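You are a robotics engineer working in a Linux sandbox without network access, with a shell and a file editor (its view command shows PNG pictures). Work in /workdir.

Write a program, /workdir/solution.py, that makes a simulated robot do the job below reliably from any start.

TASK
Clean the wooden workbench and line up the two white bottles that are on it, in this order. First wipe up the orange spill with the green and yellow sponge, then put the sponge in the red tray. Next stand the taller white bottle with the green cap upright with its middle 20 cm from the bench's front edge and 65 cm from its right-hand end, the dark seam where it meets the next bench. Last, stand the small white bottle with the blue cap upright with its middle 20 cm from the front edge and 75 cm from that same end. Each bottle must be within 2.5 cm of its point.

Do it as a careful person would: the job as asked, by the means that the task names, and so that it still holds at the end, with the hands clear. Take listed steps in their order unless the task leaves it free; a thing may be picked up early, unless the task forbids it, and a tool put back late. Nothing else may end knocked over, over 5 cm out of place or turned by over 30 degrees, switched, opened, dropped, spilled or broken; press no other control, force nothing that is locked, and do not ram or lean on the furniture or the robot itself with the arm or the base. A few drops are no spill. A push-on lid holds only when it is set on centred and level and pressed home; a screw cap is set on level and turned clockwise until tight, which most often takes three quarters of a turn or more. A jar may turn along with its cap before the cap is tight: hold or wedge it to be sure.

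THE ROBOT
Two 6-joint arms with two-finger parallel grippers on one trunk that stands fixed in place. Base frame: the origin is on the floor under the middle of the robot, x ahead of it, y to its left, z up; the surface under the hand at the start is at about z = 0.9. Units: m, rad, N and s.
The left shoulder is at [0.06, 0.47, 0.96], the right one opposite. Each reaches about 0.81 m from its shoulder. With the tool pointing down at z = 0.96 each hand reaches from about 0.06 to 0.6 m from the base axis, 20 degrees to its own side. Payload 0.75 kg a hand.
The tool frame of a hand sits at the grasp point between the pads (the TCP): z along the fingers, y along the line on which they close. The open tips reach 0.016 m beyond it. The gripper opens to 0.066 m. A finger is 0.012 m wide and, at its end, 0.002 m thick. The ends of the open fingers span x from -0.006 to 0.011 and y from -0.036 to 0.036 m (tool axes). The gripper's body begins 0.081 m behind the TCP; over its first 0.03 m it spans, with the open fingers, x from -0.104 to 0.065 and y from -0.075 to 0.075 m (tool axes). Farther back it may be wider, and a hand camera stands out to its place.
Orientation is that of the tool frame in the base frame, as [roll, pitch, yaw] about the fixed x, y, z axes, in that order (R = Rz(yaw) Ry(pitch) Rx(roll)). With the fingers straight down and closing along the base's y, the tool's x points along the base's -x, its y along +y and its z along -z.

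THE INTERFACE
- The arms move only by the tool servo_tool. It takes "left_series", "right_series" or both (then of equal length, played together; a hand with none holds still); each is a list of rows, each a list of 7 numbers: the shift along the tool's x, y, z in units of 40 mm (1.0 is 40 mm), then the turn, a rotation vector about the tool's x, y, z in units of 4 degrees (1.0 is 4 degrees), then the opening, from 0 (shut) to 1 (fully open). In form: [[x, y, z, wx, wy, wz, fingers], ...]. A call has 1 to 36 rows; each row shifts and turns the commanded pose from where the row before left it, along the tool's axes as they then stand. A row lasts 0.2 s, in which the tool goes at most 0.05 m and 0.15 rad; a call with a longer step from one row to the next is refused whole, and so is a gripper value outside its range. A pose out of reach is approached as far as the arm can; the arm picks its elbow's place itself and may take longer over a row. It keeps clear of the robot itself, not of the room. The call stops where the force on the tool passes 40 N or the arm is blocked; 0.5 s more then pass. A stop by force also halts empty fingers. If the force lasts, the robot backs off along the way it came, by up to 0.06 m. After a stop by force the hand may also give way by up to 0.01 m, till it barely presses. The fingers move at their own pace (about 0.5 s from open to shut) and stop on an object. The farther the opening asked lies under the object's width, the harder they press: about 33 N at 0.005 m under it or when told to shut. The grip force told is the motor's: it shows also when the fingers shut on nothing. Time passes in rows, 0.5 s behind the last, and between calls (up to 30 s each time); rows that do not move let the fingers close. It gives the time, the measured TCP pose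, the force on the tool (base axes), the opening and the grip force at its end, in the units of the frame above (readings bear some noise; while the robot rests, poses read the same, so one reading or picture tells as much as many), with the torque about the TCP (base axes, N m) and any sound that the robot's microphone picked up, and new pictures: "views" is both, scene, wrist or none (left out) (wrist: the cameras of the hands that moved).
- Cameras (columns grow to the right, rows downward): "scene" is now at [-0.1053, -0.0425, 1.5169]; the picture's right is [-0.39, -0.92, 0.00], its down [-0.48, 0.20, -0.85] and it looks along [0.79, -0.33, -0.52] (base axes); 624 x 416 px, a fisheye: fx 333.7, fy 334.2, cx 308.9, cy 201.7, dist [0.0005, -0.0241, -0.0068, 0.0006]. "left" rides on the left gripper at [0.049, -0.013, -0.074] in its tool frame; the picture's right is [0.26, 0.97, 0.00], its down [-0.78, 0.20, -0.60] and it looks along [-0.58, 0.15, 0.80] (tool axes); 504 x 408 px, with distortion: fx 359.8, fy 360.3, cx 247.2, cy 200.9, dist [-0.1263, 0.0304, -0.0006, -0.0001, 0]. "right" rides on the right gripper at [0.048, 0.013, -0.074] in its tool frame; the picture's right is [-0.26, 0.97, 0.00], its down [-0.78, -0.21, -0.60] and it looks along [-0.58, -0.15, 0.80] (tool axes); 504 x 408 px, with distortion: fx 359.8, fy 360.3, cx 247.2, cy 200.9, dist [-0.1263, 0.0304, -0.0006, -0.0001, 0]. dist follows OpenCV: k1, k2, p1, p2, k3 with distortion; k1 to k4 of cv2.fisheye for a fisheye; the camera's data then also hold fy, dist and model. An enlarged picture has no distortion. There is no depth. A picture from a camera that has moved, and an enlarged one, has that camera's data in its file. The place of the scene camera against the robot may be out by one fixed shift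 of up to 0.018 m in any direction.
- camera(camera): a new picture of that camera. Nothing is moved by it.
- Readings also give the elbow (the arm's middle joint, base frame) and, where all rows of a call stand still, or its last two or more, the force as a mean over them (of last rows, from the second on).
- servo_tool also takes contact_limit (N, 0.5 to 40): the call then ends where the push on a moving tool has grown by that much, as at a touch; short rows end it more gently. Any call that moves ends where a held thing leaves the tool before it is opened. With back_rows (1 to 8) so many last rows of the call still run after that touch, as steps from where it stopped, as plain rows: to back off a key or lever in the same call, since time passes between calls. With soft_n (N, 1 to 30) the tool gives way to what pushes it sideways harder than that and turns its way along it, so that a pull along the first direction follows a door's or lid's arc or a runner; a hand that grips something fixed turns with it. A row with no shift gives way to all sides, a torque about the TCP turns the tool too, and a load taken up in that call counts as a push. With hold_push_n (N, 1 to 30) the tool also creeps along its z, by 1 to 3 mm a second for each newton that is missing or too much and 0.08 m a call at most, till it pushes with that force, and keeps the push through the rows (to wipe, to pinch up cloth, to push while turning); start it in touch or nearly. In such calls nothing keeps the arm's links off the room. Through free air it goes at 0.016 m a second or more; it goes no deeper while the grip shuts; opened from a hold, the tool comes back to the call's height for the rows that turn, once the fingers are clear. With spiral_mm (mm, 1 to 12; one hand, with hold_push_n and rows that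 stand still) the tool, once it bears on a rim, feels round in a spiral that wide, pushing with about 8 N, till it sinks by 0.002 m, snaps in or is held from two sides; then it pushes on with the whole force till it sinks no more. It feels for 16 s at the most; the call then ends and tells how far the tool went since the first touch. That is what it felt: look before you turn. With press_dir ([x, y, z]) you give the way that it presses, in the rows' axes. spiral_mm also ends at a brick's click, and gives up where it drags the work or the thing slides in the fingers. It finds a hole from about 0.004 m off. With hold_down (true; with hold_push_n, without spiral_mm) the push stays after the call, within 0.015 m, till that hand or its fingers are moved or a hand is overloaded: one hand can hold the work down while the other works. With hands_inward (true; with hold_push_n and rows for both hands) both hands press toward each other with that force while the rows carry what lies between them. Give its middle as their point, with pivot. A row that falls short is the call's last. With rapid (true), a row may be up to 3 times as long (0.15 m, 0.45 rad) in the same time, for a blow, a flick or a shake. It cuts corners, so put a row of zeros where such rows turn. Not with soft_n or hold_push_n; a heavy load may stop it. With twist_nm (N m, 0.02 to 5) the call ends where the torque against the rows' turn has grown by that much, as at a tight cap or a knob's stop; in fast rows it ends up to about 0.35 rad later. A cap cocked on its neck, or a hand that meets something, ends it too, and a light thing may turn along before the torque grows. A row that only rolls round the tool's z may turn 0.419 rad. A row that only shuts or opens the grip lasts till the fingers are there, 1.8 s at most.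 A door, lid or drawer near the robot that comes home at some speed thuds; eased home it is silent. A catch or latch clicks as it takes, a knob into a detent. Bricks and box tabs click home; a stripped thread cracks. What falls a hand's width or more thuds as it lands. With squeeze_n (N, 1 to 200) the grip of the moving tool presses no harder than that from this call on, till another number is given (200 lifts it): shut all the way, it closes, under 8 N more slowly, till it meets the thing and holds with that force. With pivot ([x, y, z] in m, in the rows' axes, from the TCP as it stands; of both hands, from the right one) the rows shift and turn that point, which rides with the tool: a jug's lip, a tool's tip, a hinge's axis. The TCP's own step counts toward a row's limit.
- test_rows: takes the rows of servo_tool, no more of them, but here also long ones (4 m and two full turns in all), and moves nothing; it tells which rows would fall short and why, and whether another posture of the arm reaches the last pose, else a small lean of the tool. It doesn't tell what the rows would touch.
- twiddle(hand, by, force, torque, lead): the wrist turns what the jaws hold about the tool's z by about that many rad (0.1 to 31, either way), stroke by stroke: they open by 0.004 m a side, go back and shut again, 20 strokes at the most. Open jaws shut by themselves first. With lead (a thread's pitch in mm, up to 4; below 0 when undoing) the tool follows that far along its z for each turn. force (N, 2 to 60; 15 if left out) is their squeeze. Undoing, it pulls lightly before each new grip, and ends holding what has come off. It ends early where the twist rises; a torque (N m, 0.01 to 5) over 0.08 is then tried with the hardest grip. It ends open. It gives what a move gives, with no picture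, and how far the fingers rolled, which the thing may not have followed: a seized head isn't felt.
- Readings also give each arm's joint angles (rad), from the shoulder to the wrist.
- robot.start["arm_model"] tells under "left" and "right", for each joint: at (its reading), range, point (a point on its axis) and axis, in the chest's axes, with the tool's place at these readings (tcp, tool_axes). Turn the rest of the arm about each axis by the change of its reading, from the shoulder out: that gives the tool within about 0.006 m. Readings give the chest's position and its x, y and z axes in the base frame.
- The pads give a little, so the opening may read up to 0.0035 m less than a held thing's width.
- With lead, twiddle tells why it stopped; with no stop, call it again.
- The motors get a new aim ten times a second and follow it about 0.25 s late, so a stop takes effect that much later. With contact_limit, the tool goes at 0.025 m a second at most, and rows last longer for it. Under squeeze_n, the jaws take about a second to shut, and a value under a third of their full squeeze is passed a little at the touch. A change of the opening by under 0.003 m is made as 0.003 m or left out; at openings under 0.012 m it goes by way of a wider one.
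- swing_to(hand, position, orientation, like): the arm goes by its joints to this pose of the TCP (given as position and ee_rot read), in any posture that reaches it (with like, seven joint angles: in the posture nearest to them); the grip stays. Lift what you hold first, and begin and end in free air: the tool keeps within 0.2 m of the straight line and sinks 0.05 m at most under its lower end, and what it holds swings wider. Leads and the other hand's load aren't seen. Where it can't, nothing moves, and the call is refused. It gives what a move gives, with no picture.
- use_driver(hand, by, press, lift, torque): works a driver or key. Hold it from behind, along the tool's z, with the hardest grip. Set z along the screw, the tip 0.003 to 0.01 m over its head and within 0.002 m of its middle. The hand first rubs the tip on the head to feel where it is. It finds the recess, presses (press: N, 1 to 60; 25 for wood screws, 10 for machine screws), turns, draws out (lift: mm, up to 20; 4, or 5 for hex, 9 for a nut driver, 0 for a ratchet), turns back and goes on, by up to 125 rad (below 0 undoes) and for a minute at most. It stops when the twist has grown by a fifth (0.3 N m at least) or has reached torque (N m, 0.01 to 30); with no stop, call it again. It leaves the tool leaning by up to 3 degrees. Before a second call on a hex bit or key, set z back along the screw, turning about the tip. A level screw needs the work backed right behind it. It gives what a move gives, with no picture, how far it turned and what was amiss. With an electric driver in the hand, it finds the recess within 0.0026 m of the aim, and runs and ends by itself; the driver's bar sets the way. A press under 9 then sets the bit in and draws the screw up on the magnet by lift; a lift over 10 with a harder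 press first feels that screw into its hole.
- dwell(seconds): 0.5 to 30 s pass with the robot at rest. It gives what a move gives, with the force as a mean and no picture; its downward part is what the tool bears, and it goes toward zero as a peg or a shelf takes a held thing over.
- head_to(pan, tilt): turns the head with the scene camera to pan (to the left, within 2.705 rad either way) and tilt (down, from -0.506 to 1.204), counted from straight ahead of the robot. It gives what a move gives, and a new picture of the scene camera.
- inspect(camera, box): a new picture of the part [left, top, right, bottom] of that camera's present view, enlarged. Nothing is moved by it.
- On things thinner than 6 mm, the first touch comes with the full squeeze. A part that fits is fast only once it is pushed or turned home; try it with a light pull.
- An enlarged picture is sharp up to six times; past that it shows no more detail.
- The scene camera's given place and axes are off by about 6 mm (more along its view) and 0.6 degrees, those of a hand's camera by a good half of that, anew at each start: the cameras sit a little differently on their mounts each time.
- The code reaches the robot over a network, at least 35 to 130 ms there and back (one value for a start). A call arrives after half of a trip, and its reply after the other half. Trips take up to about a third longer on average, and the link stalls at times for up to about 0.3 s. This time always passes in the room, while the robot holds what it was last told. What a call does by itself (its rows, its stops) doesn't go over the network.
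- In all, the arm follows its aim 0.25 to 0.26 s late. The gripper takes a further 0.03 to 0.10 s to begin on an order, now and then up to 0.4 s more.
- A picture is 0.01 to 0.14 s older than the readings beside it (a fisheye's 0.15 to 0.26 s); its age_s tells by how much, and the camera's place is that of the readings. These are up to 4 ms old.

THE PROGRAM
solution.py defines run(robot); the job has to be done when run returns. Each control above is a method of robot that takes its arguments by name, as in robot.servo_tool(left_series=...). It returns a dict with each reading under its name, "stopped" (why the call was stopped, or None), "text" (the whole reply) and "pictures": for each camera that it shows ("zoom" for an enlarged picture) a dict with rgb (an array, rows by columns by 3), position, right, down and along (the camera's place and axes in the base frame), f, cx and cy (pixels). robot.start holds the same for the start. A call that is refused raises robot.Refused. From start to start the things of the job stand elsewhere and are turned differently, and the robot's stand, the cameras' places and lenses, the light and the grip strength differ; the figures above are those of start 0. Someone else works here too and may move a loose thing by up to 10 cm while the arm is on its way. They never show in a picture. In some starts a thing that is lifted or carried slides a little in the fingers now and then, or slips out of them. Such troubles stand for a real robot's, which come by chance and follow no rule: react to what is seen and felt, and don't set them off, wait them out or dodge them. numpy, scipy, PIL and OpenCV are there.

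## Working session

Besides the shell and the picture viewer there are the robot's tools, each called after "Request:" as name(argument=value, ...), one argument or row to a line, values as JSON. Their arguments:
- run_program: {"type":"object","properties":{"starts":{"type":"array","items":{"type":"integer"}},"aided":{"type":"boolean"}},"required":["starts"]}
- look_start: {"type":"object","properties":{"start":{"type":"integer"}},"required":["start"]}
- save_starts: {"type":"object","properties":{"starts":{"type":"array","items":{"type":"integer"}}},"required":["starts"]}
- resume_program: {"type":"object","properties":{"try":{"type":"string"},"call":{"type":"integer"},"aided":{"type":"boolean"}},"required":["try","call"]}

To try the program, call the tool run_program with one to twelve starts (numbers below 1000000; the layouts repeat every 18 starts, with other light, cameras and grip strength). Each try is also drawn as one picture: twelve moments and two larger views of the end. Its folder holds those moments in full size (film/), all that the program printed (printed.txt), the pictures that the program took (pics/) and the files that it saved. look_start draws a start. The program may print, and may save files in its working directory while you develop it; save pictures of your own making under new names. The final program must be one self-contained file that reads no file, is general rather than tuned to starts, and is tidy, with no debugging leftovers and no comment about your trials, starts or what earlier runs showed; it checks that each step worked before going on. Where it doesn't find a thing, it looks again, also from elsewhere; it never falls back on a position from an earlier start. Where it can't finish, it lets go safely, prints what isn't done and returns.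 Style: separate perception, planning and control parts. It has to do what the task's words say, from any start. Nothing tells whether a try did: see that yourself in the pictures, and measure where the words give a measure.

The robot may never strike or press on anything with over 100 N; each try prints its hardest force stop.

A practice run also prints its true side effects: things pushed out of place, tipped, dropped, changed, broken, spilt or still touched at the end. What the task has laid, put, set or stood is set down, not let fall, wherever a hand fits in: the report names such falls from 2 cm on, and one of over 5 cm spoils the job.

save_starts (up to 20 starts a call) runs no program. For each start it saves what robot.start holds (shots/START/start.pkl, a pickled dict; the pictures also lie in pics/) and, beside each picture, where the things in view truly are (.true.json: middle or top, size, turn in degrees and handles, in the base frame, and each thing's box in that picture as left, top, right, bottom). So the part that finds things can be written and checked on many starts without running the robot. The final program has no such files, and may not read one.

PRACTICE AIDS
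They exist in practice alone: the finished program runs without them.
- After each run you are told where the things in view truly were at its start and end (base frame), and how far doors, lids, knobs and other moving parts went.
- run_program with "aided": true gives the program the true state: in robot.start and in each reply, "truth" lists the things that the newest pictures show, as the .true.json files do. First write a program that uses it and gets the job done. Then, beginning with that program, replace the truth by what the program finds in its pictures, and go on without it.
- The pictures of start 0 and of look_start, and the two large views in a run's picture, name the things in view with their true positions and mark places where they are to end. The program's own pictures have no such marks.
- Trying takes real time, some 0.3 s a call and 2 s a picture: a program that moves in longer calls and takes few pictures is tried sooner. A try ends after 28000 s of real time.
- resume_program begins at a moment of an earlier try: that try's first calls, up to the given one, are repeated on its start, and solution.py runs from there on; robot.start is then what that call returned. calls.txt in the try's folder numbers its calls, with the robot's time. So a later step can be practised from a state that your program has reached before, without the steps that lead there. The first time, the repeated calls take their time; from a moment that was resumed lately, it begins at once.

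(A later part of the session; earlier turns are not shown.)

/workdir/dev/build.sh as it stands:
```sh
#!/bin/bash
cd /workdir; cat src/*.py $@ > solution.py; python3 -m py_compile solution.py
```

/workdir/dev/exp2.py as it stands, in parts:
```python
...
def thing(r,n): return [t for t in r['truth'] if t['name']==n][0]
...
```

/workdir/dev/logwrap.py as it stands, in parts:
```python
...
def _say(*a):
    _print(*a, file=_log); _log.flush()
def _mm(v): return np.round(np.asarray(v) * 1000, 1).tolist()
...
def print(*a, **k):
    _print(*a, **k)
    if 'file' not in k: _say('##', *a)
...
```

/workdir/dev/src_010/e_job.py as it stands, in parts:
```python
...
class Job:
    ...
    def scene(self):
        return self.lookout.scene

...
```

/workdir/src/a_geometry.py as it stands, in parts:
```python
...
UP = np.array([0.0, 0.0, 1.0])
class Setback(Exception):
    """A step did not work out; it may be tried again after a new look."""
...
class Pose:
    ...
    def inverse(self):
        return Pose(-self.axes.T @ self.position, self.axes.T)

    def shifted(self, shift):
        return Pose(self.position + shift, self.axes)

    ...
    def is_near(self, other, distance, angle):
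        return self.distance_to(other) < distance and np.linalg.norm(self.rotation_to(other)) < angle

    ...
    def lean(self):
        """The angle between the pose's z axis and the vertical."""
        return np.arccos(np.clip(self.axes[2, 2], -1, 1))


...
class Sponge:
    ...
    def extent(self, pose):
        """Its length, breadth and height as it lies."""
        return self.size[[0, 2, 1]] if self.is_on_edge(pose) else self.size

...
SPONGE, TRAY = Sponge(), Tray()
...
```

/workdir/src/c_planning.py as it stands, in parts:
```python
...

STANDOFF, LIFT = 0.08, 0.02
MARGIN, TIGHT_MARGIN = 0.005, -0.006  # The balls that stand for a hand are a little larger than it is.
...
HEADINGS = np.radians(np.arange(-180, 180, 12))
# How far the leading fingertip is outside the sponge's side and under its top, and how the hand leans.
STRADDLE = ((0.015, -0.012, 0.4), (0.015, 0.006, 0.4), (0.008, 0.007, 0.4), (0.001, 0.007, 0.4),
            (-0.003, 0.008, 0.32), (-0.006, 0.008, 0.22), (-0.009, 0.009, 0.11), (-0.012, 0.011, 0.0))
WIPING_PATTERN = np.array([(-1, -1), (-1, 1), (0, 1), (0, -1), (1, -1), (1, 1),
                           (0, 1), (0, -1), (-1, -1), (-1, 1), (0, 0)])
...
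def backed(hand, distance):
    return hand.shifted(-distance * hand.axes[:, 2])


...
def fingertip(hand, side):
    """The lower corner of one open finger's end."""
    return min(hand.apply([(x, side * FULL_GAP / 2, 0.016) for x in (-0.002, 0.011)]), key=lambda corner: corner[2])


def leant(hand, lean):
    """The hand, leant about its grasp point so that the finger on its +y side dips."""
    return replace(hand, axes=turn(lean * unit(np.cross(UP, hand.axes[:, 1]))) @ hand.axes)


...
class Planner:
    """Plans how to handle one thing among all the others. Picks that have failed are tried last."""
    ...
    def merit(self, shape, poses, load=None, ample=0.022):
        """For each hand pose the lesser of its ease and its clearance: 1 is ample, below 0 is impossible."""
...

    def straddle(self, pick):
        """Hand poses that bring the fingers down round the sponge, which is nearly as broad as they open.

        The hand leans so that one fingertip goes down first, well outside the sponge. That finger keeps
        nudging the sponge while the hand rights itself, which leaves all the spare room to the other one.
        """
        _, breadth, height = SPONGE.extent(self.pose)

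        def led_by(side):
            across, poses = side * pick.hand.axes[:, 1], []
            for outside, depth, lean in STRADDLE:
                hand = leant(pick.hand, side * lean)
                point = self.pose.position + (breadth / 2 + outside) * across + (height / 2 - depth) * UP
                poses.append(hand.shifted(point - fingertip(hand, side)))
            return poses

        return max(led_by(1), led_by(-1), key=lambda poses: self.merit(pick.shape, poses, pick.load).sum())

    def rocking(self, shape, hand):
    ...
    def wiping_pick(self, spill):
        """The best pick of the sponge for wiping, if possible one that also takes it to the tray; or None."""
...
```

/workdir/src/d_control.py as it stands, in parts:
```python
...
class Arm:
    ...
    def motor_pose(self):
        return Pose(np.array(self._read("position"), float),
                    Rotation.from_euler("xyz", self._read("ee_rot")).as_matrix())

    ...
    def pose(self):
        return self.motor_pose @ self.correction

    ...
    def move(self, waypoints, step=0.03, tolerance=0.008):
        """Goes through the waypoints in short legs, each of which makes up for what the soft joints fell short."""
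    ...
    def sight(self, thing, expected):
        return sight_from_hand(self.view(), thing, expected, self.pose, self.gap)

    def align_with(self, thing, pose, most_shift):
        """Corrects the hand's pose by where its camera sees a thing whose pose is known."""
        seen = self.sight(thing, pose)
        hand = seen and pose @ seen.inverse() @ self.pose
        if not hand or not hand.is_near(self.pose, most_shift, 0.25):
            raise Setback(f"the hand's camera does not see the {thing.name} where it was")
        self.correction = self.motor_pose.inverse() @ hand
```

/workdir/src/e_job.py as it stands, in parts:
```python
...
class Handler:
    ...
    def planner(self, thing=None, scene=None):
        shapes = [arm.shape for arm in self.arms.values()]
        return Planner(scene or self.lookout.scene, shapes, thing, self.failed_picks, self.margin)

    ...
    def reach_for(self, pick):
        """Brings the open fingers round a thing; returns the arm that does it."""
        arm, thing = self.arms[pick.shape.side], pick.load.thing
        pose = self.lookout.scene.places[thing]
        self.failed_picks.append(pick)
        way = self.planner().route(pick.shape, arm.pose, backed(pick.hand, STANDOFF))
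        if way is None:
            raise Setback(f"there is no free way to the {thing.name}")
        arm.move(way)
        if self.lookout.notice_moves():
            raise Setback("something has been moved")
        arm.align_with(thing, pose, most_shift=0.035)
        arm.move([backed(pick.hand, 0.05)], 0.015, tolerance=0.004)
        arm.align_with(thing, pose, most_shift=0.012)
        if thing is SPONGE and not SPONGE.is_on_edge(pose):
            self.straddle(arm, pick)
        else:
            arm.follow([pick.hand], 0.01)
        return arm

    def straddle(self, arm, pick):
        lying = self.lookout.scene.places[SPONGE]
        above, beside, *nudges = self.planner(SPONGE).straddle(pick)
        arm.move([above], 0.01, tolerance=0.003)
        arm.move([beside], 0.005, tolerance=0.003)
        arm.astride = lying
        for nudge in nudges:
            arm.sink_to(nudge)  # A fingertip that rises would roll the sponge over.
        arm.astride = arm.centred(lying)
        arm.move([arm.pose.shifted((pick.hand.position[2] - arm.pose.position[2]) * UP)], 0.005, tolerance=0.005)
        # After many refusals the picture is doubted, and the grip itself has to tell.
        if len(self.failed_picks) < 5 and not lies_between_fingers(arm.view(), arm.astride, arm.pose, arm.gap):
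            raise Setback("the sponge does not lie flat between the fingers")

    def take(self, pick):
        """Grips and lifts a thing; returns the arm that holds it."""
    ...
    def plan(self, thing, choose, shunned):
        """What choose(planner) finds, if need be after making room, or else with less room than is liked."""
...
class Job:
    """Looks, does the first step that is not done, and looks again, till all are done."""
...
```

```bash
cd /workdir/dev; cat load.py; cat > t36.py <<'EOF'
import pickle, glob, numpy as np
from scipy.spatial.transform import Rotation as R
np.set_printoptions(precision=1, suppress=True, linewidth=160)
for f in sorted(glob.glob('../runs/051_start*/lean.pkl')):
    d = pickle.load(open(f,'rb'))
    cp, ca = d['corr']
    print(f, d['side'], 'corr', cp*1000, np.degrees(R.from_matrix(ca).as_rotvec()))
    outs = d['out']
    ref = [o for o in outs if o and o['lean']==0]
    if not ref: continue
    # base-fixed offset from the first upright pose
    for o in outs:
        if not o: print('  none'); continue
        tp, ta = o['true']; mp, ma = o['motor']
        e_base = (tp-mp)*1000
        e_tool = ma.T@(tp-mp)*1000
        pred = (tp-(mp+ma@cp))*1000
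        r_base = np.degrees(R.from_matrix(ta@ma.T).as_rotvec()); r_tool=np.degrees(R.from_matrix(ma.T@ta).as_rotvec())
        print('  lean %5.1f'%o['lean'], 'base', e_base, 'tool', e_tool, 'resid(toolfixed)', pred, ' rot base', r_base, 'tool', r_tool)
EOF
python3 t36.py
```

```text
import glob,sys,pickle,json,time
sys.path.insert(0,'/workdir/dev')
src=''.join(open(f).read() for f in sorted(glob.glob('/workdir/src/*.py')))
open('/workdir/dev/core.py','w').write(src)
from core import *
import core
np.set_printoptions(precision=4,suppress=True,linewidth=170)
def draw(v,im,solid,col=(0,0,255),s=1):
    for p in v.project(v.outline(solid)[0]):
        if np.abs(p).max()<3000: cv2.circle(im,(int((p[0]+.5)*s),int((p[1]+.5)*s)),0,col,-1)
def truthd(T): return {t['name']:t for t in T}
def pic(path):
    path=path.rsplit('.',1)[0] if path.endswith(('.png','.json')) else path
    d=json.load(open(path+'.json')); d['rgb']=cv2.imread(path+'.png')[...,::-1].copy(); return d
NAMES={'tall bottle':'tyre sealant bottle','small bottle':'thread lock bottle','sponge':'sponge','red tray':'red tray'}
../runs/051_start1013/lean.pkl right corr [  1.8 -11.    1.1] [0.3 3.1 1. ]
  lean   0.4 base [  2.7 -14.2  -2.6] tool [  5.9 -12.1   5.9] resid(toolfixed) [-0.2 -3.7 -5.3]  rot base [-1.5  2.4 -2.2] tool [0.9 3.4 0.5]
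  lean   0.0 base [  2.8 -10.7  -2.1] tool [  1.9 -11.    1.4] resid(toolfixed) [-0.  -0.  -0.3]  rot base [-0.9  2.8 -1. ] tool [0.3 3.  0.9]
  lean  -0.4 base [ 3.3 -5.4  2.3] tool [-3.2 -4.9 -3.4] resid(toolfixed) [1.  3.9 8.2]  rot base [0.7 2.6 0.4] tool [-1.2  2.1  1.2]
  lean   0.0 base [  2.7 -11.   -1.9] tool [  2.  -11.2   1.2] resid(toolfixed) [-0.1 -0.2 -0.2]  rot base [-0.9  2.9 -1. ] tool [0.4 3.1 1. ]
../runs/051_start1021/lean.pkl right corr [ 2.5 -6.1 -0.7] [1.  1.1 0.1]
  lean   0.4 base [ 2.5 -7.8 -0.4] tool [ 4.4 -6.8  1.4] resid(toolfixed) [ 0.5 -1.7 -2.3]  rot base [-1.  -0.1 -0.6] tool [ 0.9  0.8 -0.1]
  lean   0.0 base [ 2.1 -6.1 -0.7] tool [ 2.5 -5.9 -0.5] resid(toolfixed) [-0.   0.2 -0.2]  rot base [-1.4  0.3 -0.5] tool [1.  1.2 0.1]
  lean  -0.4 base [ 0.9 -4.4  0.6] tool [ 1.  -3.3 -2.9] resid(toolfixed) [-0.8  1.4  3.5]  rot base [-0.6  0.7  0.1] tool [0.1 0.9 0.3]
  lean   0.0 base [ 2.4 -6.  -0.5] tool [ 2.1 -6.1 -0.6] resid(toolfixed) [0.3 0.3 0.1]  rot base [-1.5  0.4 -0.6] tool [1.  1.3 0.2]
../runs/051_start1025/lean.pkl right corr [ 2.7  0.9 -2.3] [ 3.3 -0.3  0.7]
  lean   0.4 base [-1.7 -3.2  4.8] tool [ 0.8  0.1 -6. ] resid(toolfixed) [-0.7  0.3  4.1]  rot base [ 0.8 -2.8 -1.8] tool [ 3.3 -0.   0.6]
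  lean   0.0 base [-0.6 -3.5  1. ] tool [ 2.7  0.8 -2.3] resid(toolfixed) [ 0.1  0.  -0. ]  rot base [ 0.4 -2.6 -2. ] tool [ 3.2 -0.4  0.7]
  lean  -0.4 base [-0.9 -2.6 -2.6] tool [ 3.5 -0.1  1.4] resid(toolfixed) [-0.7  0.9 -3.8]  rot base [-0.4 -2.3 -2.3] tool [ 3.1 -0.5  1.1]
  lean   0.0 base [-0.6 -3.6  1.5] tool [ 2.6  0.8 -2.8] resid(toolfixed) [ 0.1 -0.1  0.5]  rot base [ 0.3 -2.8 -2. ] tool [ 3.4 -0.3  0.7]
../runs/051_start1027/lean.pkl right corr [ 9.4 -5.5 -7.2] [-2.3  0.2  6.9]
  lean   0.4 base [  8.1 -17.3  -2.2] tool [17.8 -6.9 -2.4] resid(toolfixed) [ 4.8 -5.5 -6.6]  rot base [-0.1  4.  -8. ] tool [-0.3  4.   8. ]
  lean   0.0 base [  3.1 -10.9   2.4] tool [ 8.2 -4.  -7.1] resid(toolfixed) [-1.5  1.1  0.3]  rot base [ 0.6  5.5 -5.1] tool [-2.2  0.2  7.2]
  lean  -0.4 base [ 3.  -7.4 11.2] tool [ -0.1   0.1 -13.8] resid(toolfixed) [-1.9  4.6 11.8]  rot base [ 0.9  5.7 -3.8] tool [-3.1 -1.7  6. ]
  lean   0.0 base [  3.2 -11.1   2.3] tool [ 8.4 -4.1 -7.1] resid(toolfixed) [-1.4  1.   0.2]  rot base [ 0.6  5.3 -5. ] tool [-2.2  0.2  7. ]
../runs/051_start1031/lean.pkl right corr [ -0.3 -13.6   2.8] [0.2 3.2 0.8]
  lean   0.4 base [  6.2 -16.   -2.5] tool [  3.9 -14.8   8.2] resid(toolfixed) [ 0.1 -3.9 -5.7]  rot base [-1.8  2.8 -2.2] tool [0.9 3.9 0.3]
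  lean   0.0 base [  6.1 -12.5  -2. ] tool [ -0.4 -13.8   2.5] resid(toolfixed) [-0.1 -0.2  0.3]  rot base [-0.9  3.1 -0.4] tool [0.  3.2 0.4]
  lean  -0.4 base [ 6.3 -7.1  1.9] tool [-5.6 -7.4 -2.9] resid(toolfixed) [0.9 3.3 9.4]  rot base [0.8 2.5 1. ] tool [-1.5  2.3  0.6]
  lean   0.0 base [  6.3 -12.3  -1.8] tool [ -0.7 -13.7   2.5] resid(toolfixed) [ 0.2 -0.   0.4]  rot base [-1.2  3.  -0.3] tool [0.2 3.2 0.2]
../runs/051_start59/lean.pkl right corr [  1.4 -11.5   0.8] [0.1 2.9 0.7]
  lean   0.4 base [  2.6 -14.   -1.9] tool [  5.5 -12.2   5.4] resid(toolfixed) [-0.4 -3.3 -5.2]  rot base [-1.9  1.7 -2. ] tool [1.5 2.8 0.3]
  lean   0.0 base [  3.  -11.   -1.2] tool [  1.4 -11.3   0.6] resid(toolfixed) [-0.1  0.1  0.1]  rot base [-0.8  2.9 -0.1] tool [-0.1  3.   0.2]
  lean  -0.4 base [ 3.7 -5.9  2.8] tool [-3.8 -5.2 -3.8] resid(toolfixed) [1.2 3.9 8.5]  rot base [0.7 2.4 1.3] tool [-1.5  2.4  0.4]
  lean   0.0 base [  3.4 -11.1  -1.2] tool [  1.  -11.6   0.8] resid(toolfixed) [0.4 0.  0.1]  rot base [-0.8  2.8 -0. ] tool [-0.2  2.9  0.1]
../runs/051_start70/lean.pkl right corr [-4.1 -0.8 -0.8] [ 0.7 -0.2 -0.7]
  lean   0.4 base [ 2.8 -2.3  2.5] tool [-4.2 -1.3 -0.5] resid(toolfixed) [-0.2 -0.6 -0. ]  rot base [-0.7  0.8  0.3] tool [ 0.8  0.1 -0.8]
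  lean   0.0 base [ 2.4 -2.8  1.9] tool [-4.  -1.  -0.3] resid(toolfixed) [-0.  -0.2 -0.5]  rot base [-1.   0.3  0.4] tool [ 0.7 -0.3 -0.8]
  lean  -0.4 base [ 2.5 -3.3  2. ] tool [-4.6 -0.4 -0.6] resid(toolfixed) [0.6 0.  0.1]  rot base [-0.9  0.1  0. ] tool [ 0.7 -0.4 -0.5]
  lean   0.0 base [ 2.4 -2.3  2.2] tool [-3.9 -0.5 -0.7] resid(toolfixed) [ 0.   0.3 -0.2]  rot base [-1.   0.4  0.3] tool [ 0.8 -0.2 -0.7]
../runs/051_start73/lean.pkl right corr [ 9.8 -7.6 -8. ] [-2.7  0.4  6.6]
  lean   0.4 base [  9.2 -17.9  -2.2] tool [18.5 -7.9 -2.3] resid(toolfixed) [ 4.4 -5.3 -7.9]  rot base [-0.6  4.4 -8.9] tool [-0.3  5.   8.7]
  lean   0.0 base [  3.6 -12.1   2.5] tool [ 9.2 -4.6 -7.7] resid(toolfixed) [-2.9  0.8 -0.3]  rot base [ 0.6  5.5 -6. ] tool [-1.7  0.4  7.9]
  lean  -0.4 base [ 3.8 -8.7 11.4] tool [  0.6  -0.9 -14.8] resid(toolfixed) [-3.   4.4 12.1]  rot base [ 1.   5.8 -4.7] tool [-2.7 -1.9  6.8]
  lean   0.0 base [  3.7 -12.2   2.7] tool [ 9.2 -4.8 -8. ] resid(toolfixed) [-2.8  0.7  0. ]  rot base [ 0.7  5.5 -5.8] tool [-1.9  0.3  7.8]
```

```bash
cd /workdir; cp -r src dev/src_051; python3 - <<'EOF'
import re
def sub(path, old, new):
    s=open(path).read(); assert s.count(old)==1,(path,old,s.count(old)); open(path,'w').write(s.replace(old,new))
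sub('src/c_planning.py','''STRADDLE = ((0.015, -0.012, 0.4), (0.015, 0.006, 0.4), (0.008, 0.007, 0.4), (0.001, 0.007, 0.4),
            (-0.003, 0.008, 0.32), (-0.006, 0.008, 0.22), (-0.009, 0.009, 0.11), (-0.012, 0.011, 0.0))
''','''FULL_LEAN = 0.4
STRADDLE = ((0.015, -0.012, 1), (0.015, 0.006, 1), (0.008, 0.007, 1), (0.001, 0.007, 1),
            (-0.003, 0.008, 0.8), (-0.006, 0.008, 0.55), (-0.009, 0.009, 0.275), (-0.012, 0.011, 0))
''')
sub('src/c_planning.py','''# How far the leading fingertip is outside the sponge's side and under its top, and how the hand leans.
FULL_LEAN = 0.4
''','''FULL_LEAN = 0.4
# How far the leading fingertip is outside the sponge's side and under its top, and the share of the full lean.
''')
sub('src/c_planning.py','''    def straddle(self, pick):
        """Hand poses that bring the fingers down round the sponge, which is nearly as broad as they open.

        The hand leans so that one fingertip goes down first, well outside the sponge. That finger keeps
        nudging the sponge while the hand rights itself, which leaves all the spare room to the other one.
        """
        _, breadth, height = SPONGE.extent(self.pose)

        def led_by(side):
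            across, poses = side * pick.hand.axes[:, 1], []
            for outside, depth, lean in STRADDLE:
                hand = leant(pick.hand, side * lean)
                point = self.pose.position + (breadth / 2 + outside) * across + (height / 2 - depth) * UP
                poses.append(hand.shifted(point - fingertip(hand, side)))
            return poses

        return max(led_by(1), led_by(-1), key=lambda poses: self.merit(pick.shape, poses, pick.load).sum())
''','''    def straddle(self, pick, side, error=0):
        """Hand poses that bring the fingers down round the sponge, which is nearly as broad as they open.

        The hand leans so that the fingertip on one side goes down first, well outside the sponge. That finger
        keeps nudging the sponge while the hand rights itself, which leaves all the spare room to the other one.
        The poses make up for the error in that fingertip's place at the full lean.
        """
        _, breadth, height = SPONGE.extent(self.pose)
        across, poses = side * pick.hand.axes[:, 1], []
        for outside, depth, share in STRADDLE:
            hand = leant(pick.hand, side * share * FULL_LEAN)
            point = self.pose.position + (breadth / 2 + outside) * across + (height / 2 - depth) * UP
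            poses.append(hand.shifted(point - fingertip(hand, side) - share * error))
        return poses

    def leading_side(self, pick):
        """The side to which the hand has more room to lean when it straddles the sponge."""
        return max((1, -1), key=lambda side: self.merit(pick.shape, self.straddle(pick, side), pick.load).sum())
''')
sub('src/d_control.py','''    def align_with(self, thing, pose, most_shift):
        """Corrects the hand's pose by where its camera sees a thing whose pose is known."""
        seen = self.sight(thing, pose)
        hand = seen and pose @ seen.inverse() @ self.pose
        if not hand or not hand.is_near(self.pose, most_shift, 0.25):
            raise Setback(f"the hand's camera does not see the {thing.name} where it was")
        self.correction = self.motor_pose.inverse() @ hand
''','''    def pose_by(self, thing, pose, most_shift):
        """The hand's pose by where its camera sees a thing whose pose is known, or None."""
        seen = self.sight(thing, pose)
        hand = seen and pose @ seen.inverse() @ self.pose
        return hand if hand and hand.is_near(self.pose, most_shift, 0.25) else None

    def align_with(self, thing, pose, most_shift):
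        hand = self.pose_by(thing, pose, most_shift)
        if not hand:
            raise Setback(f"the hand's camera does not see the {thing.name} where it was")
        self.correction = self.motor_pose.inverse() @ hand
''')
sub('src/e_job.py','''        lying = self.lookout.scene.places[SPONGE]
        above, beside, *nudges = self.planner(SPONGE).straddle(pick)
        arm.move([above], 0.01, tolerance=0.003)
''','''        planner, lying = self.planner(SPONGE), self.lookout.scene.places[SPONGE]
        side = planner.leading_side(pick)
        # The readings err otherwise while the hand leans, so its camera measures that too.
        arm.move([leant(backed(pick.hand, CLOSE_LOOK), side * FULL_LEAN)], 0.012, tolerance=0.004)
        hand = arm.pose_by(SPONGE, lying, most_shift=0.022) or arm.pose
        above, beside, *nudges = planner.straddle(pick, side, fingertip(hand, side) - fingertip(arm.pose, side))
        arm.move([above], 0.01, tolerance=0.003)
''')
sub('src/e_job.py','arm.move([backed(pick.hand, 0.05)], 0.015, tolerance=0.004)','arm.move([backed(pick.hand, CLOSE_LOOK)], 0.015, tolerance=0.004)')
sub('src/c_planning.py','STANDOFF, LIFT = 0.08, 0.02','STANDOFF, CLOSE_LOOK, LIFT = 0.08, 0.05, 0.02')
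EOF
cat dev/logwrap.py; cat dev/only_pick.py; cat dev/t34.py; cat dev/t35.py; cat dev/brief.sh; cat dev/ev.py
```

```text
# ---- development log ----
import time as _time, pickle as _pickle
_run = run
_log = open('log.txt', 'w')
_NAMES = {'tall bottle': 'tyre sealant bottle', 'small bottle': 'thread lock bottle', 'sponge': 'sponge', 'red tray': 'red tray'}
def _say(*a):
    _print(*a, file=_log); _log.flush()
def _mm(v): return np.round(np.asarray(v) * 1000, 1).tolist()
def _deg(v): return np.round(np.degrees(v), 1).tolist()
class _Proxy:
    def __init__(s, r): s.r = r; s.start = r.start; s.Refused = r.Refused; s.n = 0; s.truth = {}
    def __getattr__(s, name):
        def call(**k):
            import sys
            out = getattr(s.r, name)(**k); s.n += 1
            f = sys._getframe(1); chain = []
            while f and len(chain) < 9:
                if not f.f_code.co_name.startswith(('_', '<')): chain.append(f.f_code.co_name)
                if f.f_code.co_name in ('do', 'run'): break
                f = f.f_back
            line = f"{s.n} {name[:3]} {'<'.join([c for c in chain if c != 'follow'][:2])}"
            old = dict(s.truth)
            for t in out.get('truth', []): s.truth[t['name']] = t
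            if name == 'servo_tool':
                side = 'left' if 'left_series' in k else 'right'
                line += f" {side[0]}{len(k[side + '_series'])} t{out['time_s']:.0f} p{np.round(out[side + '_position'], 3).tolist()} F{out[side + '_force']} g{out[side + '_finger_gap']:.3f}/{out[side + '_grip_force']}"
                if out['stopped']: line += ' STOP ' + str(out['stopped'])
                if 'sound' in out: line += ' SOUND ' + str(out['sound'])
            for n, tn in _NAMES.items():
                t = s.truth.get(tn)
                if t and tn in old and (t['centre'] != old[tn]['centre'] or t.get('tilt') != old[tn].get('tilt') or t.get('top_z') != old[tn].get('top_z')):
                    line += f" | {n[:5]} {t['centre']} {t.get('tilt', t.get('top_z'))}"
            _say(line)
            return out
        return call
_sight = Arm.sight
def _sight_logged(self, thing, expected):
    seen = _sight(self, thing, expected)
    if seen is None: _say('    sight', thing.name, 'NONE')
    else:
        a = self.pose.axes
        _say('    sight', thing.name, 'tool-axes shift', _mm((seen.position - expected.position) @ a), 'turn', _deg(expected.rotation_to(seen) @ a), 'in-tool', _mm(self.pose.inverse().apply(seen.position)), 'corr', _mm(self.correction.position), _deg(IDENTITY.rotation_to(self.correction)))
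    return seen
Arm.sight = _sight_logged
_sights = []
_sfh = sight_from_hand
def sight_from_hand(view, thing, expected, hand, gap, search=True):
    t = lambda p: (p.position, p.axes)
    _sights.append(dict(n=_proxy[0].n, pic=dict(rgb=view.rgb, position=view.camera.position, right=view.camera.axes[:, 0], down=view.camera.axes[:, 1], along=view.camera.axes[:, 2], f=view.focal[0], fy=view.focal[1], cx=view.centre[0], cy=view.centre[1], model=view.lens, dist=view.distortion), thing=thing.name, expected=t(expected), hand=t(hand), gap=gap, search=search, truth=_proxy[0].truth.get(_NAMES[thing.name])))
    return _sfh(view, thing, expected, hand, gap, search)
_shb = sight_held_bottle
def sight_held_bottle(view, bottle, expected, hidden):
    t = lambda p: (p.position, p.axes)
    tr = _proxy[0].truth.get(_NAMES[bottle.name])
    _sights.append(dict(n=_proxy[0].n, pic=dict(rgb=view.rgb, position=view.camera.position, right=view.camera.axes[:, 0], down=view.camera.axes[:, 1], along=view.camera.axes[:, 2], f=view.focal[0], fy=view.focal[1], cx=view.centre[0], cy=view.centre[1], model=view.lens, dist=view.distortion), thing='held ' + bottle.name, expected=t(expected), hidden=hidden, truth=tr, search=True))
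    seen = _shb(view, bottle, expected, hidden); mid = bottle.height / 2 * UP
    _say('    held', bottle.name, 'NONE' if seen is None else f'shift {_mm(seen.apply(mid) - expected.apply(mid))} lean {_deg(seen.axes[:2, 2])} err {tr and _mm(seen.apply(mid) - tr["centre"])} true tilt {tr and tr["tilt"]}')
    return seen
_proxy = []
_print = print
def print(*a, **k):
    _print(*a, **k)
    if 'file' not in k: _say('##', *a)
_survey = Lookout.survey
def _survey_logged(self):
    _survey(self)
    c = self.scene.corner
    _say('    survey', {k.name[:5]: (np.round(p.position[:2], 3).tolist(), int(np.degrees(p.lean))) for k, p in self.scene.places.items()}, 'corner', np.round(c.position[:2], 4).tolist())
Lookout.survey = _survey_logged
MOST_ROUNDS = min(MOST_ROUNDS, 14)
def run(robot):
    _proxy.append(_Proxy(robot))
    try: _run(_proxy[0])
    finally:
        _log.close(); _pickle.dump(_sights, open('sights.pkl', 'wb'))

# ---- development: only the sponge's pick, with the true geometry of each stage ----
_straddle_plan = Planner.straddle
def _straddle_logged(self, pick):
    poses = _straddle_plan(self, pick)
    lead = int(np.sign(-poses[0].axes[2, 1]))
    _say('    plan lead', lead, 'across', np.round(lead * pick.hand.axes[:, 1], 2).tolist(), 'tilt', int(np.degrees(np.pi - pick.hand.lean)), 'sponge', np.round(self.pose.position, 4).tolist())
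    _state['lead'], _state['pose'], _state['across'] = lead, self.pose, lead * pick.hand.axes[:, 1]
    return poses
_state = {}
Planner.straddle = _straddle_logged
_follow = Arm.follow
def _follow_logged(self, *a, **k):
    import sys
    _follow(self, *a, **k)
    if 'straddle' in (sys._getframe(1).f_code.co_name, sys._getframe(2).f_code.co_name):
        p, ac = _state['pose'], _state['across']; t = _proxy[0].truth.get('sponge')
        tips = [fingertip(self.pose, s * _state['lead']) - p.position for s in (1, -1)]
        _say('      tips out/depth', [(round((s * tip @ ac - 0.0325) * 1000, 1), round((0.016 - tip[2]) * 1000, 1)) for s, tip in zip((1, -1), tips)].__repr__().replace('np.float64', ''), 'sponge', t and (round(float((t['centre'] - p.position) @ ac * 1000), 1), t['top_z']))
Arm.follow = _follow_logged
def _wipe(self):
    handler = self.handler
    handler.take(handler.plan(SPONGE, lambda planner: planner.wiping_pick(self.residue), self.kept_free))
    raise StopAsyncIteration
Job.wipe = _wipe
_run2 = run
def run(robot):
    with suppress(StopAsyncIteration): _run2(robot)
import sys,re,glob,ast
# the sponge's roll (top above its flat height, mm) after each nudge, and how the attempt ended
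for d in sorted(sum((glob.glob(f'/workdir/runs/{a}_*') for a in sys.argv[1:]),[])):
    try: L=open(d+'/log.txt').read().split('\n')
    except OSError: continue
    top=0.932; seq=[]; out=[]
    for line in L:
        m=re.search(r'spong (\[.*?\]) ([\d.]+)',line)
        if m: top=float(m.group(2))
        if ' ser straddle<' in line: seq.append(str(round((top-0.932)*1000)))
        elif seq and 'move<straddle' in line: seq.append('v'+str(round((top-0.932)*1000)))
        elif seq and ('<grip' in line or line.startswith('##') or 'let_go' in line or 'leave_sponge' in line):
            bad='<grip' not in line and 'lie flat' in line
            out.append((max(int(x.lstrip('v')) for x in seq),bad,' '.join(seq))); seq=[]
    n=len(out)
    for mx,bad,s in out:
        if mx>=7 or bad: print(d.split('/')[-1],'REFUSED' if bad else 'ok     ',s)
    globals()['N']=globals().get('N',0)+n
print(N)
import sys,re,glob,ast,numpy as np
# height of the leading fingertip (mm, from the pose beside the sponge) after each nudge, against the sponge's roll
lean=np.array([0.4,0.4,0.4,0.32,0.22,0.11,0]); rows=[]
for d in sorted(sum((glob.glob(f'/workdir/runs/{a}_*') for a in sys.argv[1:]),[])):
    try: L=open(d+'/log.txt').read().split('\n')
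    except OSError: continue
    top=0.932; z=None; seq=[]; tops=[]
    for line in L:
        m=re.search(r'spong (\[.*?\]) ([\d.]+)',line)
        if m: top=float(m.group(2))
        m=re.search(r' p(\[.*?\])',line)
        if ' ser straddle<' in line:
            if not seq: seq=[z]
            seq.append(ast.literal_eval(m.group(1))[2]); tops.append(top)
            if len(seq)==7:
                tip=(np.array(seq)-0.033*np.sin(lean)-0.0185*np.cos(lean))*1000; rows.append((round((tops[-1]-0.932)*1000),d.split('/')[-1],np.round(tip-tip[0]).astype(int)[1:].tolist())); seq=[]; tops=[]
        if m: z=ast.literal_eval(m.group(1))[2]
rows.sort()
R=np.array([r[0] for r in rows]); T=np.array([r[2] for r in rows])
print('plan  [-1,-1,-2,-2,-3,-5]'); 
for lo,hi in ((-9,2),(3,5),(6,99)):
    k=(R>=lo)&(R<=hi); print('roll',lo,hi,'n',k.sum(),'mean tip',T[k].mean(0).round(1),'rise after contact',(T[k,-1]-T[k,1:-1].min(1)).mean().round(1))
for r in rows[-9:]: print(r)
print('corr',np.corrcoef(R,T[:,-1]-T[:,1])[0,1])
#!/bin/bash
# the surveys, setbacks and failed sightings of a logged try
for d in "$@"; do echo "== $d"; grep -E "^##|survey \{|NONE|STOP.*limit|SOUND|<grip|lay_sponge_flat" $d/log.txt | sed -E "s/.*survey \{.*('red t': \([^)]*\)).*('spong': \([^)]*\)).*/  \1 \2/; s/ p\[.*\| / /; s/ p\[.*//; s/, /,/g" | uniq -c | cut -c6-110 | head -${N:-14}; done
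import sys,re,glob,ast,numpy as np
# lists noteworthy events of the logs of a run
for d in sorted(sum((glob.glob(f'/workdir/runs/{a}*') for a in sys.argv[1:]),[]),key=lambda d:(d.split('/')[-1][:3],int(d.split('start')[-1]))):
    print('==',d.split('/')[-1]); last={}; released=False
    for line in open(d+'/log.txt'):
        line=line.rstrip().replace(', ',',')
        if line.startswith(('##','    held')): print('  ',line); continue
        if 'sight' in line and line.startswith('  '):
            if 'NONE' in line: print('  ',line.strip())
            else:
                sh=np.array(ast.literal_eval(re.search(r'shift (\[.*?\])',line).group(1))); tu=np.array(ast.literal_eval(re.search(r'turn (\[.*?\])',line).group(1)))
                first='corr [0.0,0.0,0.0]' in line
                if np.linalg.norm(sh)>(20 if first else 6) or np.linalg.norm(tu)>(9 if first else 5): print('  ',line.strip()[:110])
            continue
        parts=line.split(' | '); head=parts[0]; notes=[]
        if 'STOP' in head and 'held thing' not in head: notes.append(head[head.index('STOP'):][:90])
        if 'SOUND' in head: notes.append(head[head.index('SOUND'):])
        m=re.search(r'F(\[.*?\])',head)
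        if m and np.linalg.norm(ast.literal_eval(m.group(1)))>37: notes.append('F'+m.group(1))
        g=re.search(r'g([\d.]+)/([\d.]+)',head); holding=g and float(g.group(2))>2
        for p in parts[1:]:
            name=p[:5]; c=np.array(ast.literal_eval(re.search(r'(\[.*?\])',p).group(1))); x=float(p.split()[-1]) if p.split()[-1]!='None' else 0
            mv=np.linalg.norm(c-last[name]) if name in last else np.nan; last[name]=c
            if name=='red t' and not mv<0.003: notes.append(p)
            if name in('tall ','small') and (x>4 or (not holding and not mv<0.004)): notes.append(p)
            if name=='spong' and (x-c[2]>0.0235 or (not holding and not mv<0.006 and 'straddle' not in head)): notes.append(p)
        if notes: print('  ',' '.join(head.split()[:4]),'|',' | '.join(notes))
```

```bash
cd /workdir; cat > dev/only_pick.py <<'EOF'

# ---- development: only the sponge's pick, with the lean's error ----
_straddle_plan = Planner.straddle
def _straddle_logged(self, pick, side, error=0):
    if np.ndim(error): _say('    lean error', side, _mm(error))
    return _straddle_plan(self, pick, side, error)
Planner.straddle = _straddle_logged
def _wipe(self):
    handler = self.handler
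    handler.take(handler.plan(SPONGE, lambda planner: planner.wiping_pick(self.residue), self.kept_free))
    raise StopAsyncIteration
Job.wipe = _wipe
_run2 = run
def run(robot):
    with suppress(StopAsyncIteration): _run2(robot)
EOF
sed -i "s/if ' ser straddle<' in line/if 'sink_to<straddle' in line/" dev/t34.py
dev/build.sh dev/logwrap.py dev/only_pick.py && echo ok
```

```text
ok
```

Request:
run_program(
  starts=[73,1027,1009,55,1031,1013,59,77],
  aided=true,
)

```text
start 73: the program ran to its end; ended at 42 s after 38 calls; force stops 0; side effects: sponge is still touched; sponge was laid on the spill, not wiped over it; picture: runs/052_start73/film.png
truly, at the start (base frame, m): sponge middle [0.261, 0.021, 0.916]; red tray middle [0.45, -0.18, 0.922], turned 90.0 degrees; tyre sealant bottle middle [0.428, 0.266, 0.965], turned -68.0 degrees; tyre bench top top [0.368, 0.12, 0.9], turned -90.0 degrees; thread lock bottle middle [0.323, 0.281, 0.945], turned -138.0 degrees; tube patch middle [0.3, -0.22, 0.901], turned 90.0 degrees; tube patch middle [0.32, -0.26, 0.901], turned 90.0 degrees; tube patch middle [0.3, -0.3, 0.901], turned 90.0 degrees; air hose middle [0.637, 0.144, 0.912]; rubber mallet middle [0.545, 0.42, 0.929], turned 90.0 degrees
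truly, at the end (base frame, m): sponge middle [0.278, 0.019, 0.933]; red tray middle [0.45, -0.18, 0.922], turned 90.0 degrees; tyre sealant bottle middle [0.428, 0.266, 0.965], turned -68.0 degrees; tyre bench top top [0.368, 0.12, 0.9], turned -90.0 degrees; thread lock bottle middle [0.323, 0.281, 0.945], turned -138.0 degrees; tube patch middle [0.3, -0.22, 0.901], turned 90.0 degrees; tube patch middle [0.32, -0.26, 0.901], turned 90.0 degrees; tube patch middle [0.3, -0.3, 0.901], turned 90.0 degrees; rubber mallet middle [0.545, 0.42, 0.929], turned 90.0 degrees; scooter wheel middle [0.37, 0.72, 0.925], turned -70.0 degrees; air hose middle [0.637, 0.144, 0.912]; small tyre middle [0.452, -0.102, 0.61], turned 115.0 degrees; air chuck middle [0.71, 0.015, 0.957], turned -90.0 degrees; small tyre middle [0.451, -0.104, 0.56], turned 161.0 degrees
truly, parts that move: patch press power switch turns from 0 (shut) to 50 (open) degrees: -0 at the start, -0 to -0 on the way, -0 at the end; patch press start button slides from 0 (shut) to 3 (open) mm: -0 at the start, -0 to -0 on the way, -0 at the end

start 1027: the program ran to its end; ended at 44 s after 38 calls; force stops 0; side effects: sponge is still touched; sponge was laid on the spill, not wiped over it; picture: runs/052_start1027/film.png
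truly, at the start (base frame, m): sponge middle [0.261, 0.021, 0.916]; red tray middle [0.45, -0.18, 0.922], turned 90.0 degrees; tyre sealant bottle middle [0.428, 0.266, 0.965], turned -68.0 degrees; tyre bench top top [0.368, 0.12, 0.9], turned -90.0 degrees; thread lock bottle middle [0.323, 0.281, 0.945], turned -138.0 degrees; tube patch middle [0.3, -0.22, 0.901], turned 90.0 degrees; tube patch middle [0.32, -0.26, 0.901], turned 90.0 degrees; tube patch middle [0.3, -0.3, 0.901], turned 90.0 degrees; air hose middle [0.637, 0.143, 0.912]; rubber mallet middle [0.545, 0.42, 0.929], turned 90.0 degrees
truly, at the end (base frame, m): sponge middle [0.278, 0.019, 0.929]; red tray middle [0.45, -0.18, 0.922], turned 90.0 degrees; tyre sealant bottle middle [0.428, 0.266, 0.965], turned -68.0 degrees; tyre bench top top [0.368, 0.12, 0.9], turned -90.0 degrees; thread lock bottle middle [0.323, 0.281, 0.945], turned -138.0 degrees; tube patch middle [0.3, -0.22, 0.901], turned 90.0 degrees; tube patch middle [0.32, -0.26, 0.901], turned 90.0 degrees; tube patch middle [0.3, -0.3, 0.901], turned 90.0 degrees; rubber mallet middle [0.545, 0.42, 0.929], turned 90.0 degrees; scooter wheel middle [0.37, 0.72, 0.925], turned -70.0 degrees; air hose middle [0.637, 0.143, 0.912]; small tyre middle [0.452, -0.102, 0.61], turned 115.0 degrees; air chuck middle [0.71, 0.015, 0.957], turned -90.0 degrees; small tyre middle [0.451, -0.105, 0.56], turned 161.0 degrees
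truly, parts that move: patch press power switch turns from 0 (shut) to 50 (open) degrees: -0 at the start, -0 to -0 on the way, -0 at the end; patch press start button slides from 0 (shut) to 3 (open) mm: -0 at the start, -0 to -0 on the way, -0 at the end

start 1009: the program ran to its end; ended at 45 s after 35 calls; force stops 0; side effects: sponge is still touched; sponge was laid on the spill, not wiped over it; picture: runs/052_start1009/film.png
truly, at the start (base frame, m): sponge middle [0.261, 0.021, 0.916]; red tray middle [0.45, -0.18, 0.922], turned 90.0 degrees; tyre sealant bottle middle [0.428, 0.266, 0.965], turned -68.0 degrees; tyre bench top top [0.368, 0.12, 0.9], turned -90.0 degrees; thread lock bottle middle [0.323, 0.281, 0.945], turned -138.0 degrees; tube patch middle [0.3, -0.22, 0.901], turned 90.0 degrees; tube patch middle [0.32, -0.26, 0.901], turned 90.0 degrees; tube patch middle [0.3, -0.3, 0.901], turned 90.0 degrees; air hose middle [0.637, 0.143, 0.912]
truly, at the end (base frame, m): sponge middle [0.276, 0.019, 0.929]; red tray middle [0.45, -0.18, 0.922], turned 90.0 degrees; tyre sealant bottle middle [0.428, 0.266, 0.965], turned -68.0 degrees; tyre bench top top [0.368, 0.12, 0.9], turned -90.0 degrees; thread lock bottle middle [0.323, 0.281, 0.945], turned -138.0 degrees; tube patch middle [0.3, -0.22, 0.901], turned 90.0 degrees; tube patch middle [0.32, -0.26, 0.901], turned 90.0 degrees; tube patch middle [0.3, -0.3, 0.901], turned 90.0 degrees; rubber mallet middle [0.545, 0.42, 0.929], turned 90.0 degrees; scooter wheel middle [0.37, 0.72, 0.925], turned -70.0 degrees; air hose middle [0.637, 0.143, 0.912]; small tyre middle [0.452, -0.102, 0.61], turned 115.0 degrees; air chuck middle [0.71, 0.015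, 0.957], turned -90.0 degrees; small tyre middle [0.451, -0.105, 0.56], turned 161.0 degrees
truly, parts that move: patch press power switch turns from 0 (shut) to 50 (open) degrees: -0 at the start, -0 to -0 on the way, -0 at the end; patch press start button slides from 0 (shut) to 3 (open) mm: -0 at the start, -0 to -0 on the way, -0 at the end

start 55: the program ran to its end; ended at 44 s after 37 calls; force stops 0; side effects: sponge is still touched; sponge was laid on the spill, not wiped over it; picture: runs/052_start55/film.png
truly, at the start (base frame, m): sponge middle [0.261, 0.021, 0.916]; red tray middle [0.45, -0.18, 0.922], turned 90.0 degrees; tyre sealant bottle middle [0.428, 0.266, 0.965], turned -68.0 degrees; tyre bench top top [0.368, 0.12, 0.9], turned -90.0 degrees; thread lock bottle middle [0.323, 0.281, 0.945], turned -138.0 degrees; tube patch middle [0.3, -0.22, 0.901], turned 90.0 degrees; tube patch middle [0.32, -0.26, 0.901], turned 90.0 degrees; tube patch middle [0.3, -0.3, 0.901], turned 90.0 degrees; air hose middle [0.637, 0.143, 0.912]; rubber mallet middle [0.545, 0.42, 0.929], turned 90.0 degrees
truly, at the end (base frame, m): sponge middle [0.274, 0.019, 0.93]; red tray middle [0.45, -0.18, 0.922], turned 90.0 degrees; tyre sealant bottle middle [0.428, 0.266, 0.965], turned -68.0 degrees; tyre bench top top [0.368, 0.12, 0.9], turned -90.0 degrees; thread lock bottle middle [0.323, 0.281, 0.945], turned -138.0 degrees; tube patch middle [0.3, -0.22, 0.901], turned 90.0 degrees; tube patch middle [0.32, -0.26, 0.901], turned 90.0 degrees; tube patch middle [0.3, -0.3, 0.901], turned 90.0 degrees; rubber mallet middle [0.545, 0.42, 0.929], turned 90.0 degrees; scooter wheel middle [0.37, 0.72, 0.925], turned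 -70.0 degrees; air hose middle [0.637, 0.143, 0.912]; small tyre middle [0.452, -0.102, 0.61], turned 115.0 degrees; air chuck middle [0.71, 0.015, 0.957], turned -90.0 degrees; small tyre middle [0.451, -0.105, 0.56], turned 161.0 degrees
truly, parts that move: patch press power switch turns from 0 (shut) to 50 (open) degrees: -0 at the start, -0 to -0 on the way, -0 at the end; patch press start button slides from 0 (shut) to 3 (open) mm: -0 at the start, -0 to -0 on the way, -0 at the end

start 1031: the program ran to its end; ended at 38 s after 36 calls; force stops 0; side effects: sponge is still touched; sponge was laid on the spill, not wiped over it; picture: runs/052_start1031/film.png
truly, at the start (base frame, m): sponge middle [0.408, -0.208, 0.916]; red tray middle [0.475, -0.354, 0.922], turned -7.0 degrees; tyre sealant bottle middle [0.515, 0.1, 0.965], turned 126.0 degrees; tyre bench top top [0.418, 0.02, 0.9], turned -90.0 degrees; thread lock bottle middle [0.299, 0.128, 0.945], turned 60.0 degrees; tube patch middle [0.35, -0.32, 0.901], turned 90.0 degrees; tube patch middle [0.37, -0.36, 0.901], turned 90.0 degrees; tube patch middle [0.35, -0.4, 0.901], turned 90.0 degrees; air hose middle [0.687, 0.044, 0.912]
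truly, at the end (base frame, m): sponge middle [0.414, -0.219, 0.938]; red tray middle [0.476, -0.355, 0.922], turned -7.0 degrees; tyre sealant bottle middle [0.515, 0.1, 0.965], turned 126.0 degrees; tyre bench top top [0.418, 0.02, 0.9], turned -90.0 degrees; thread lock bottle middle [0.299, 0.128, 0.945], turned 60.0 degrees; tube patch middle [0.35, -0.32, 0.901], turned 90.0 degrees; tube patch middle [0.37, -0.36, 0.901], turned 90.0 degrees; tube patch middle [0.35, -0.4, 0.901], turned 90.0 degrees; scooter wheel middle [0.42, 0.62, 0.925], turned -70.0 degrees; small tyre middle [0.502, -0.202, 0.61], turned 115.0 degrees; half-filled inner tube middle [0.45, -0.58, 0.915], turned 130.0 degrees; air chuck middle [0.76, -0.085, 0.957], turned -90.0 degrees; air hose middle [0.687, 0.044, 0.912]; small tyre middle [0.501, -0.204, 0.56], turned 161.0 degrees; rubber mallet middle [0.595, 0.32, 0.929], turned 90.0 degrees; small tyre middle [0.498, -0.436, 0.61], turned -59.0 degrees
truly, parts that move: patch press start button slides from 0 (shut) to 3 (open) mm: -0 at the start, -0 to -0 on the way, -0 at the end; patch press power switch turns from 0 (shut) to 50 (open) degrees: -0 at the start, -0 to -0 on the way, -0 at the end

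start 1013: the program ran to its end; ended at 38 s after 34 calls; force stops 0; side effects: sponge is still touched; sponge was laid on the spill, not wiped over it; picture: runs/052_start1013/film.png
truly, at the start (base frame, m): sponge middle [0.408, -0.208, 0.916]; red tray middle [0.475, -0.354, 0.922], turned -7.0 degrees; tyre sealant bottle middle [0.515, 0.1, 0.965], turned 126.0 degrees; tyre bench top top [0.418, 0.02, 0.9], turned -90.0 degrees; thread lock bottle middle [0.299, 0.128, 0.945], turned 60.0 degrees; tube patch middle [0.35, -0.32, 0.901], turned 90.0 degrees; tube patch middle [0.37, -0.36, 0.901], turned 90.0 degrees; tube patch middle [0.35, -0.4, 0.901], turned 90.0 degrees; air hose middle [0.687, 0.043, 0.912]
truly, at the end (base frame, m): sponge middle [0.413, -0.222, 0.938]; red tray middle [0.475, -0.354, 0.922], turned -7.0 degrees; tyre sealant bottle middle [0.515, 0.1, 0.965], turned 126.0 degrees; tyre bench top top [0.418, 0.02, 0.9], turned -90.0 degrees; thread lock bottle middle [0.299, 0.128, 0.945], turned 60.0 degrees; tube patch middle [0.35, -0.32, 0.901], turned 90.0 degrees; tube patch middle [0.37, -0.36, 0.901], turned 90.0 degrees; tube patch middle [0.35, -0.4, 0.901], turned 90.0 degrees; scooter wheel middle [0.42, 0.62, 0.925], turned -70.0 degrees; small tyre middle [0.502, -0.202, 0.61], turned 115.0 degrees; half-filled inner tube middle [0.45, -0.58, 0.915], turned 130.0 degrees; air chuck middle [0.76, -0.085, 0.957], turned -90.0 degrees; air hose middle [0.687, 0.043, 0.912]; rubber mallet middle [0.595, 0.32, 0.929], turned 90.0 degrees; small tyre middle [0.501, -0.205, 0.56], turned 161.0 degrees; small tyre middle [0.498, -0.436, 0.61], turned -59.0 degrees
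truly, parts that move: patch press start button slides from 0 (shut) to 3 (open) mm: -0 at the start, -0 to -0 on the way, -0 at the end; patch press power switch turns from 0 (shut) to 50 (open) degrees: -0 at the start, -0 to -0 on the way, -0 at the end

start 59: the program ran to its end; ended at 39 s after 36 calls; force stops 0; side effects: sponge is still touched; sponge was laid on the spill, not wiped over it; picture: runs/052_start59/film.png
truly, at the start (base frame, m): sponge middle [0.408, -0.208, 0.916]; red tray middle [0.475, -0.354, 0.922], turned -7.0 degrees; tyre sealant bottle middle [0.515, 0.1, 0.965], turned 126.0 degrees; tyre bench top top [0.418, 0.02, 0.9], turned -90.0 degrees; thread lock bottle middle [0.299, 0.128, 0.945], turned 60.0 degrees; tube patch middle [0.35, -0.32, 0.901], turned 90.0 degrees; tube patch middle [0.37, -0.36, 0.901], turned 90.0 degrees; tube patch middle [0.35, -0.4, 0.901], turned 90.0 degrees; air hose middle [0.687, 0.043, 0.912]
truly, at the end (base frame, m): sponge middle [0.413, -0.22, 0.937]; red tray middle [0.475, -0.354, 0.922], turned -7.0 degrees; tyre sealant bottle middle [0.515, 0.1, 0.965], turned 126.0 degrees; tyre bench top top [0.418, 0.02, 0.9], turned -90.0 degrees; thread lock bottle middle [0.299, 0.128, 0.945], turned 60.0 degrees; tube patch middle [0.35, -0.32, 0.901], turned 90.0 degrees; tube patch middle [0.37, -0.36, 0.901], turned 90.0 degrees; tube patch middle [0.35, -0.4, 0.901], turned 90.0 degrees; scooter wheel middle [0.42, 0.62, 0.925], turned -70.0 degrees; small tyre middle [0.502, -0.202, 0.61], turned 115.0 degrees; half-filled inner tube middle [0.45, -0.58, 0.915], turned 130.0 degrees; air chuck middle [0.76, -0.085, 0.957], turned -90.0 degrees;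 air hose middle [0.687, 0.043, 0.912]; small tyre middle [0.501, -0.205, 0.56], turned 161.0 degrees; rubber mallet middle [0.595, 0.32, 0.929], turned 90.0 degrees; small tyre middle [0.498, -0.436, 0.61], turned -59.0 degrees
truly, parts that move: patch press start button slides from 0 (shut) to 3 (open) mm: -0 at the start, -0 to -0 on the way, -0 at the end; patch press power switch turns from 0 (shut) to 50 (open) degrees: -0 at the start, -0 to -0 on the way, -0 at the end

start 77: the program ran to its end; ended at 39 s after 36 calls; force stops 0; side effects: sponge is still touched; sponge was laid on the spill, not wiped over it; picture: runs/052_start77/film.png
truly, at the start (base frame, m): sponge middle [0.408, -0.208, 0.916]; red tray middle [0.475, -0.354, 0.922], turned -7.0 degrees; tyre sealant bottle middle [0.515, 0.1, 0.965], turned 126.0 degrees; tyre bench top top [0.418, 0.02, 0.9], turned -90.0 degrees; thread lock bottle middle [0.299, 0.128, 0.945], turned 60.0 degrees; tube patch middle [0.35, -0.32, 0.901], turned 90.0 degrees; tube patch middle [0.37, -0.36, 0.901], turned 90.0 degrees; tube patch middle [0.35, -0.4, 0.901], turned 90.0 degrees; air hose middle [0.687, 0.043, 0.912]
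truly, at the end (base frame, m): sponge middle [0.41, -0.223, 0.929]; red tray middle [0.476, -0.356, 0.922], turned -6.0 degrees; tyre sealant bottle middle [0.515, 0.1, 0.965], turned 126.0 degrees; tyre bench top top [0.418, 0.02, 0.9], turned -90.0 degrees; thread lock bottle middle [0.299, 0.128, 0.945], turned 60.0 degrees; tube patch middle [0.35, -0.32, 0.901], turned 90.0 degrees; tube patch middle [0.37, -0.36, 0.901], turned 90.0 degrees; tube patch middle [0.35, -0.4, 0.901], turned 90.0 degrees; scooter wheel middle [0.42, 0.62, 0.925], turned -70.0 degrees; small tyre middle [0.502, -0.202, 0.61], turned 115.0 degrees; half-filled inner tube middle [0.45, -0.58, 0.915], turned 130.0 degrees; air chuck middle [0.76, -0.085, 0.957], turned -90.0 degrees; air hose middle [0.687, 0.043, 0.912]; small tyre middle [0.501, -0.205, 0.56], turned 161.0 degrees; rubber mallet middle [0.595, 0.32, 0.929], turned 90.0 degrees; small tyre middle [0.498, -0.436, 0.61], turned -59.0 degrees
truly, parts that move: patch press start button slides from 0 (shut) to 3 (open) mm: -0 at the start, -0 to -0 on the way, -0 at the end; patch press power switch turns from 0 (shut) to 50 (open) degrees: -0 at the start, -0 to -0 on the way, -0 at the end
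```

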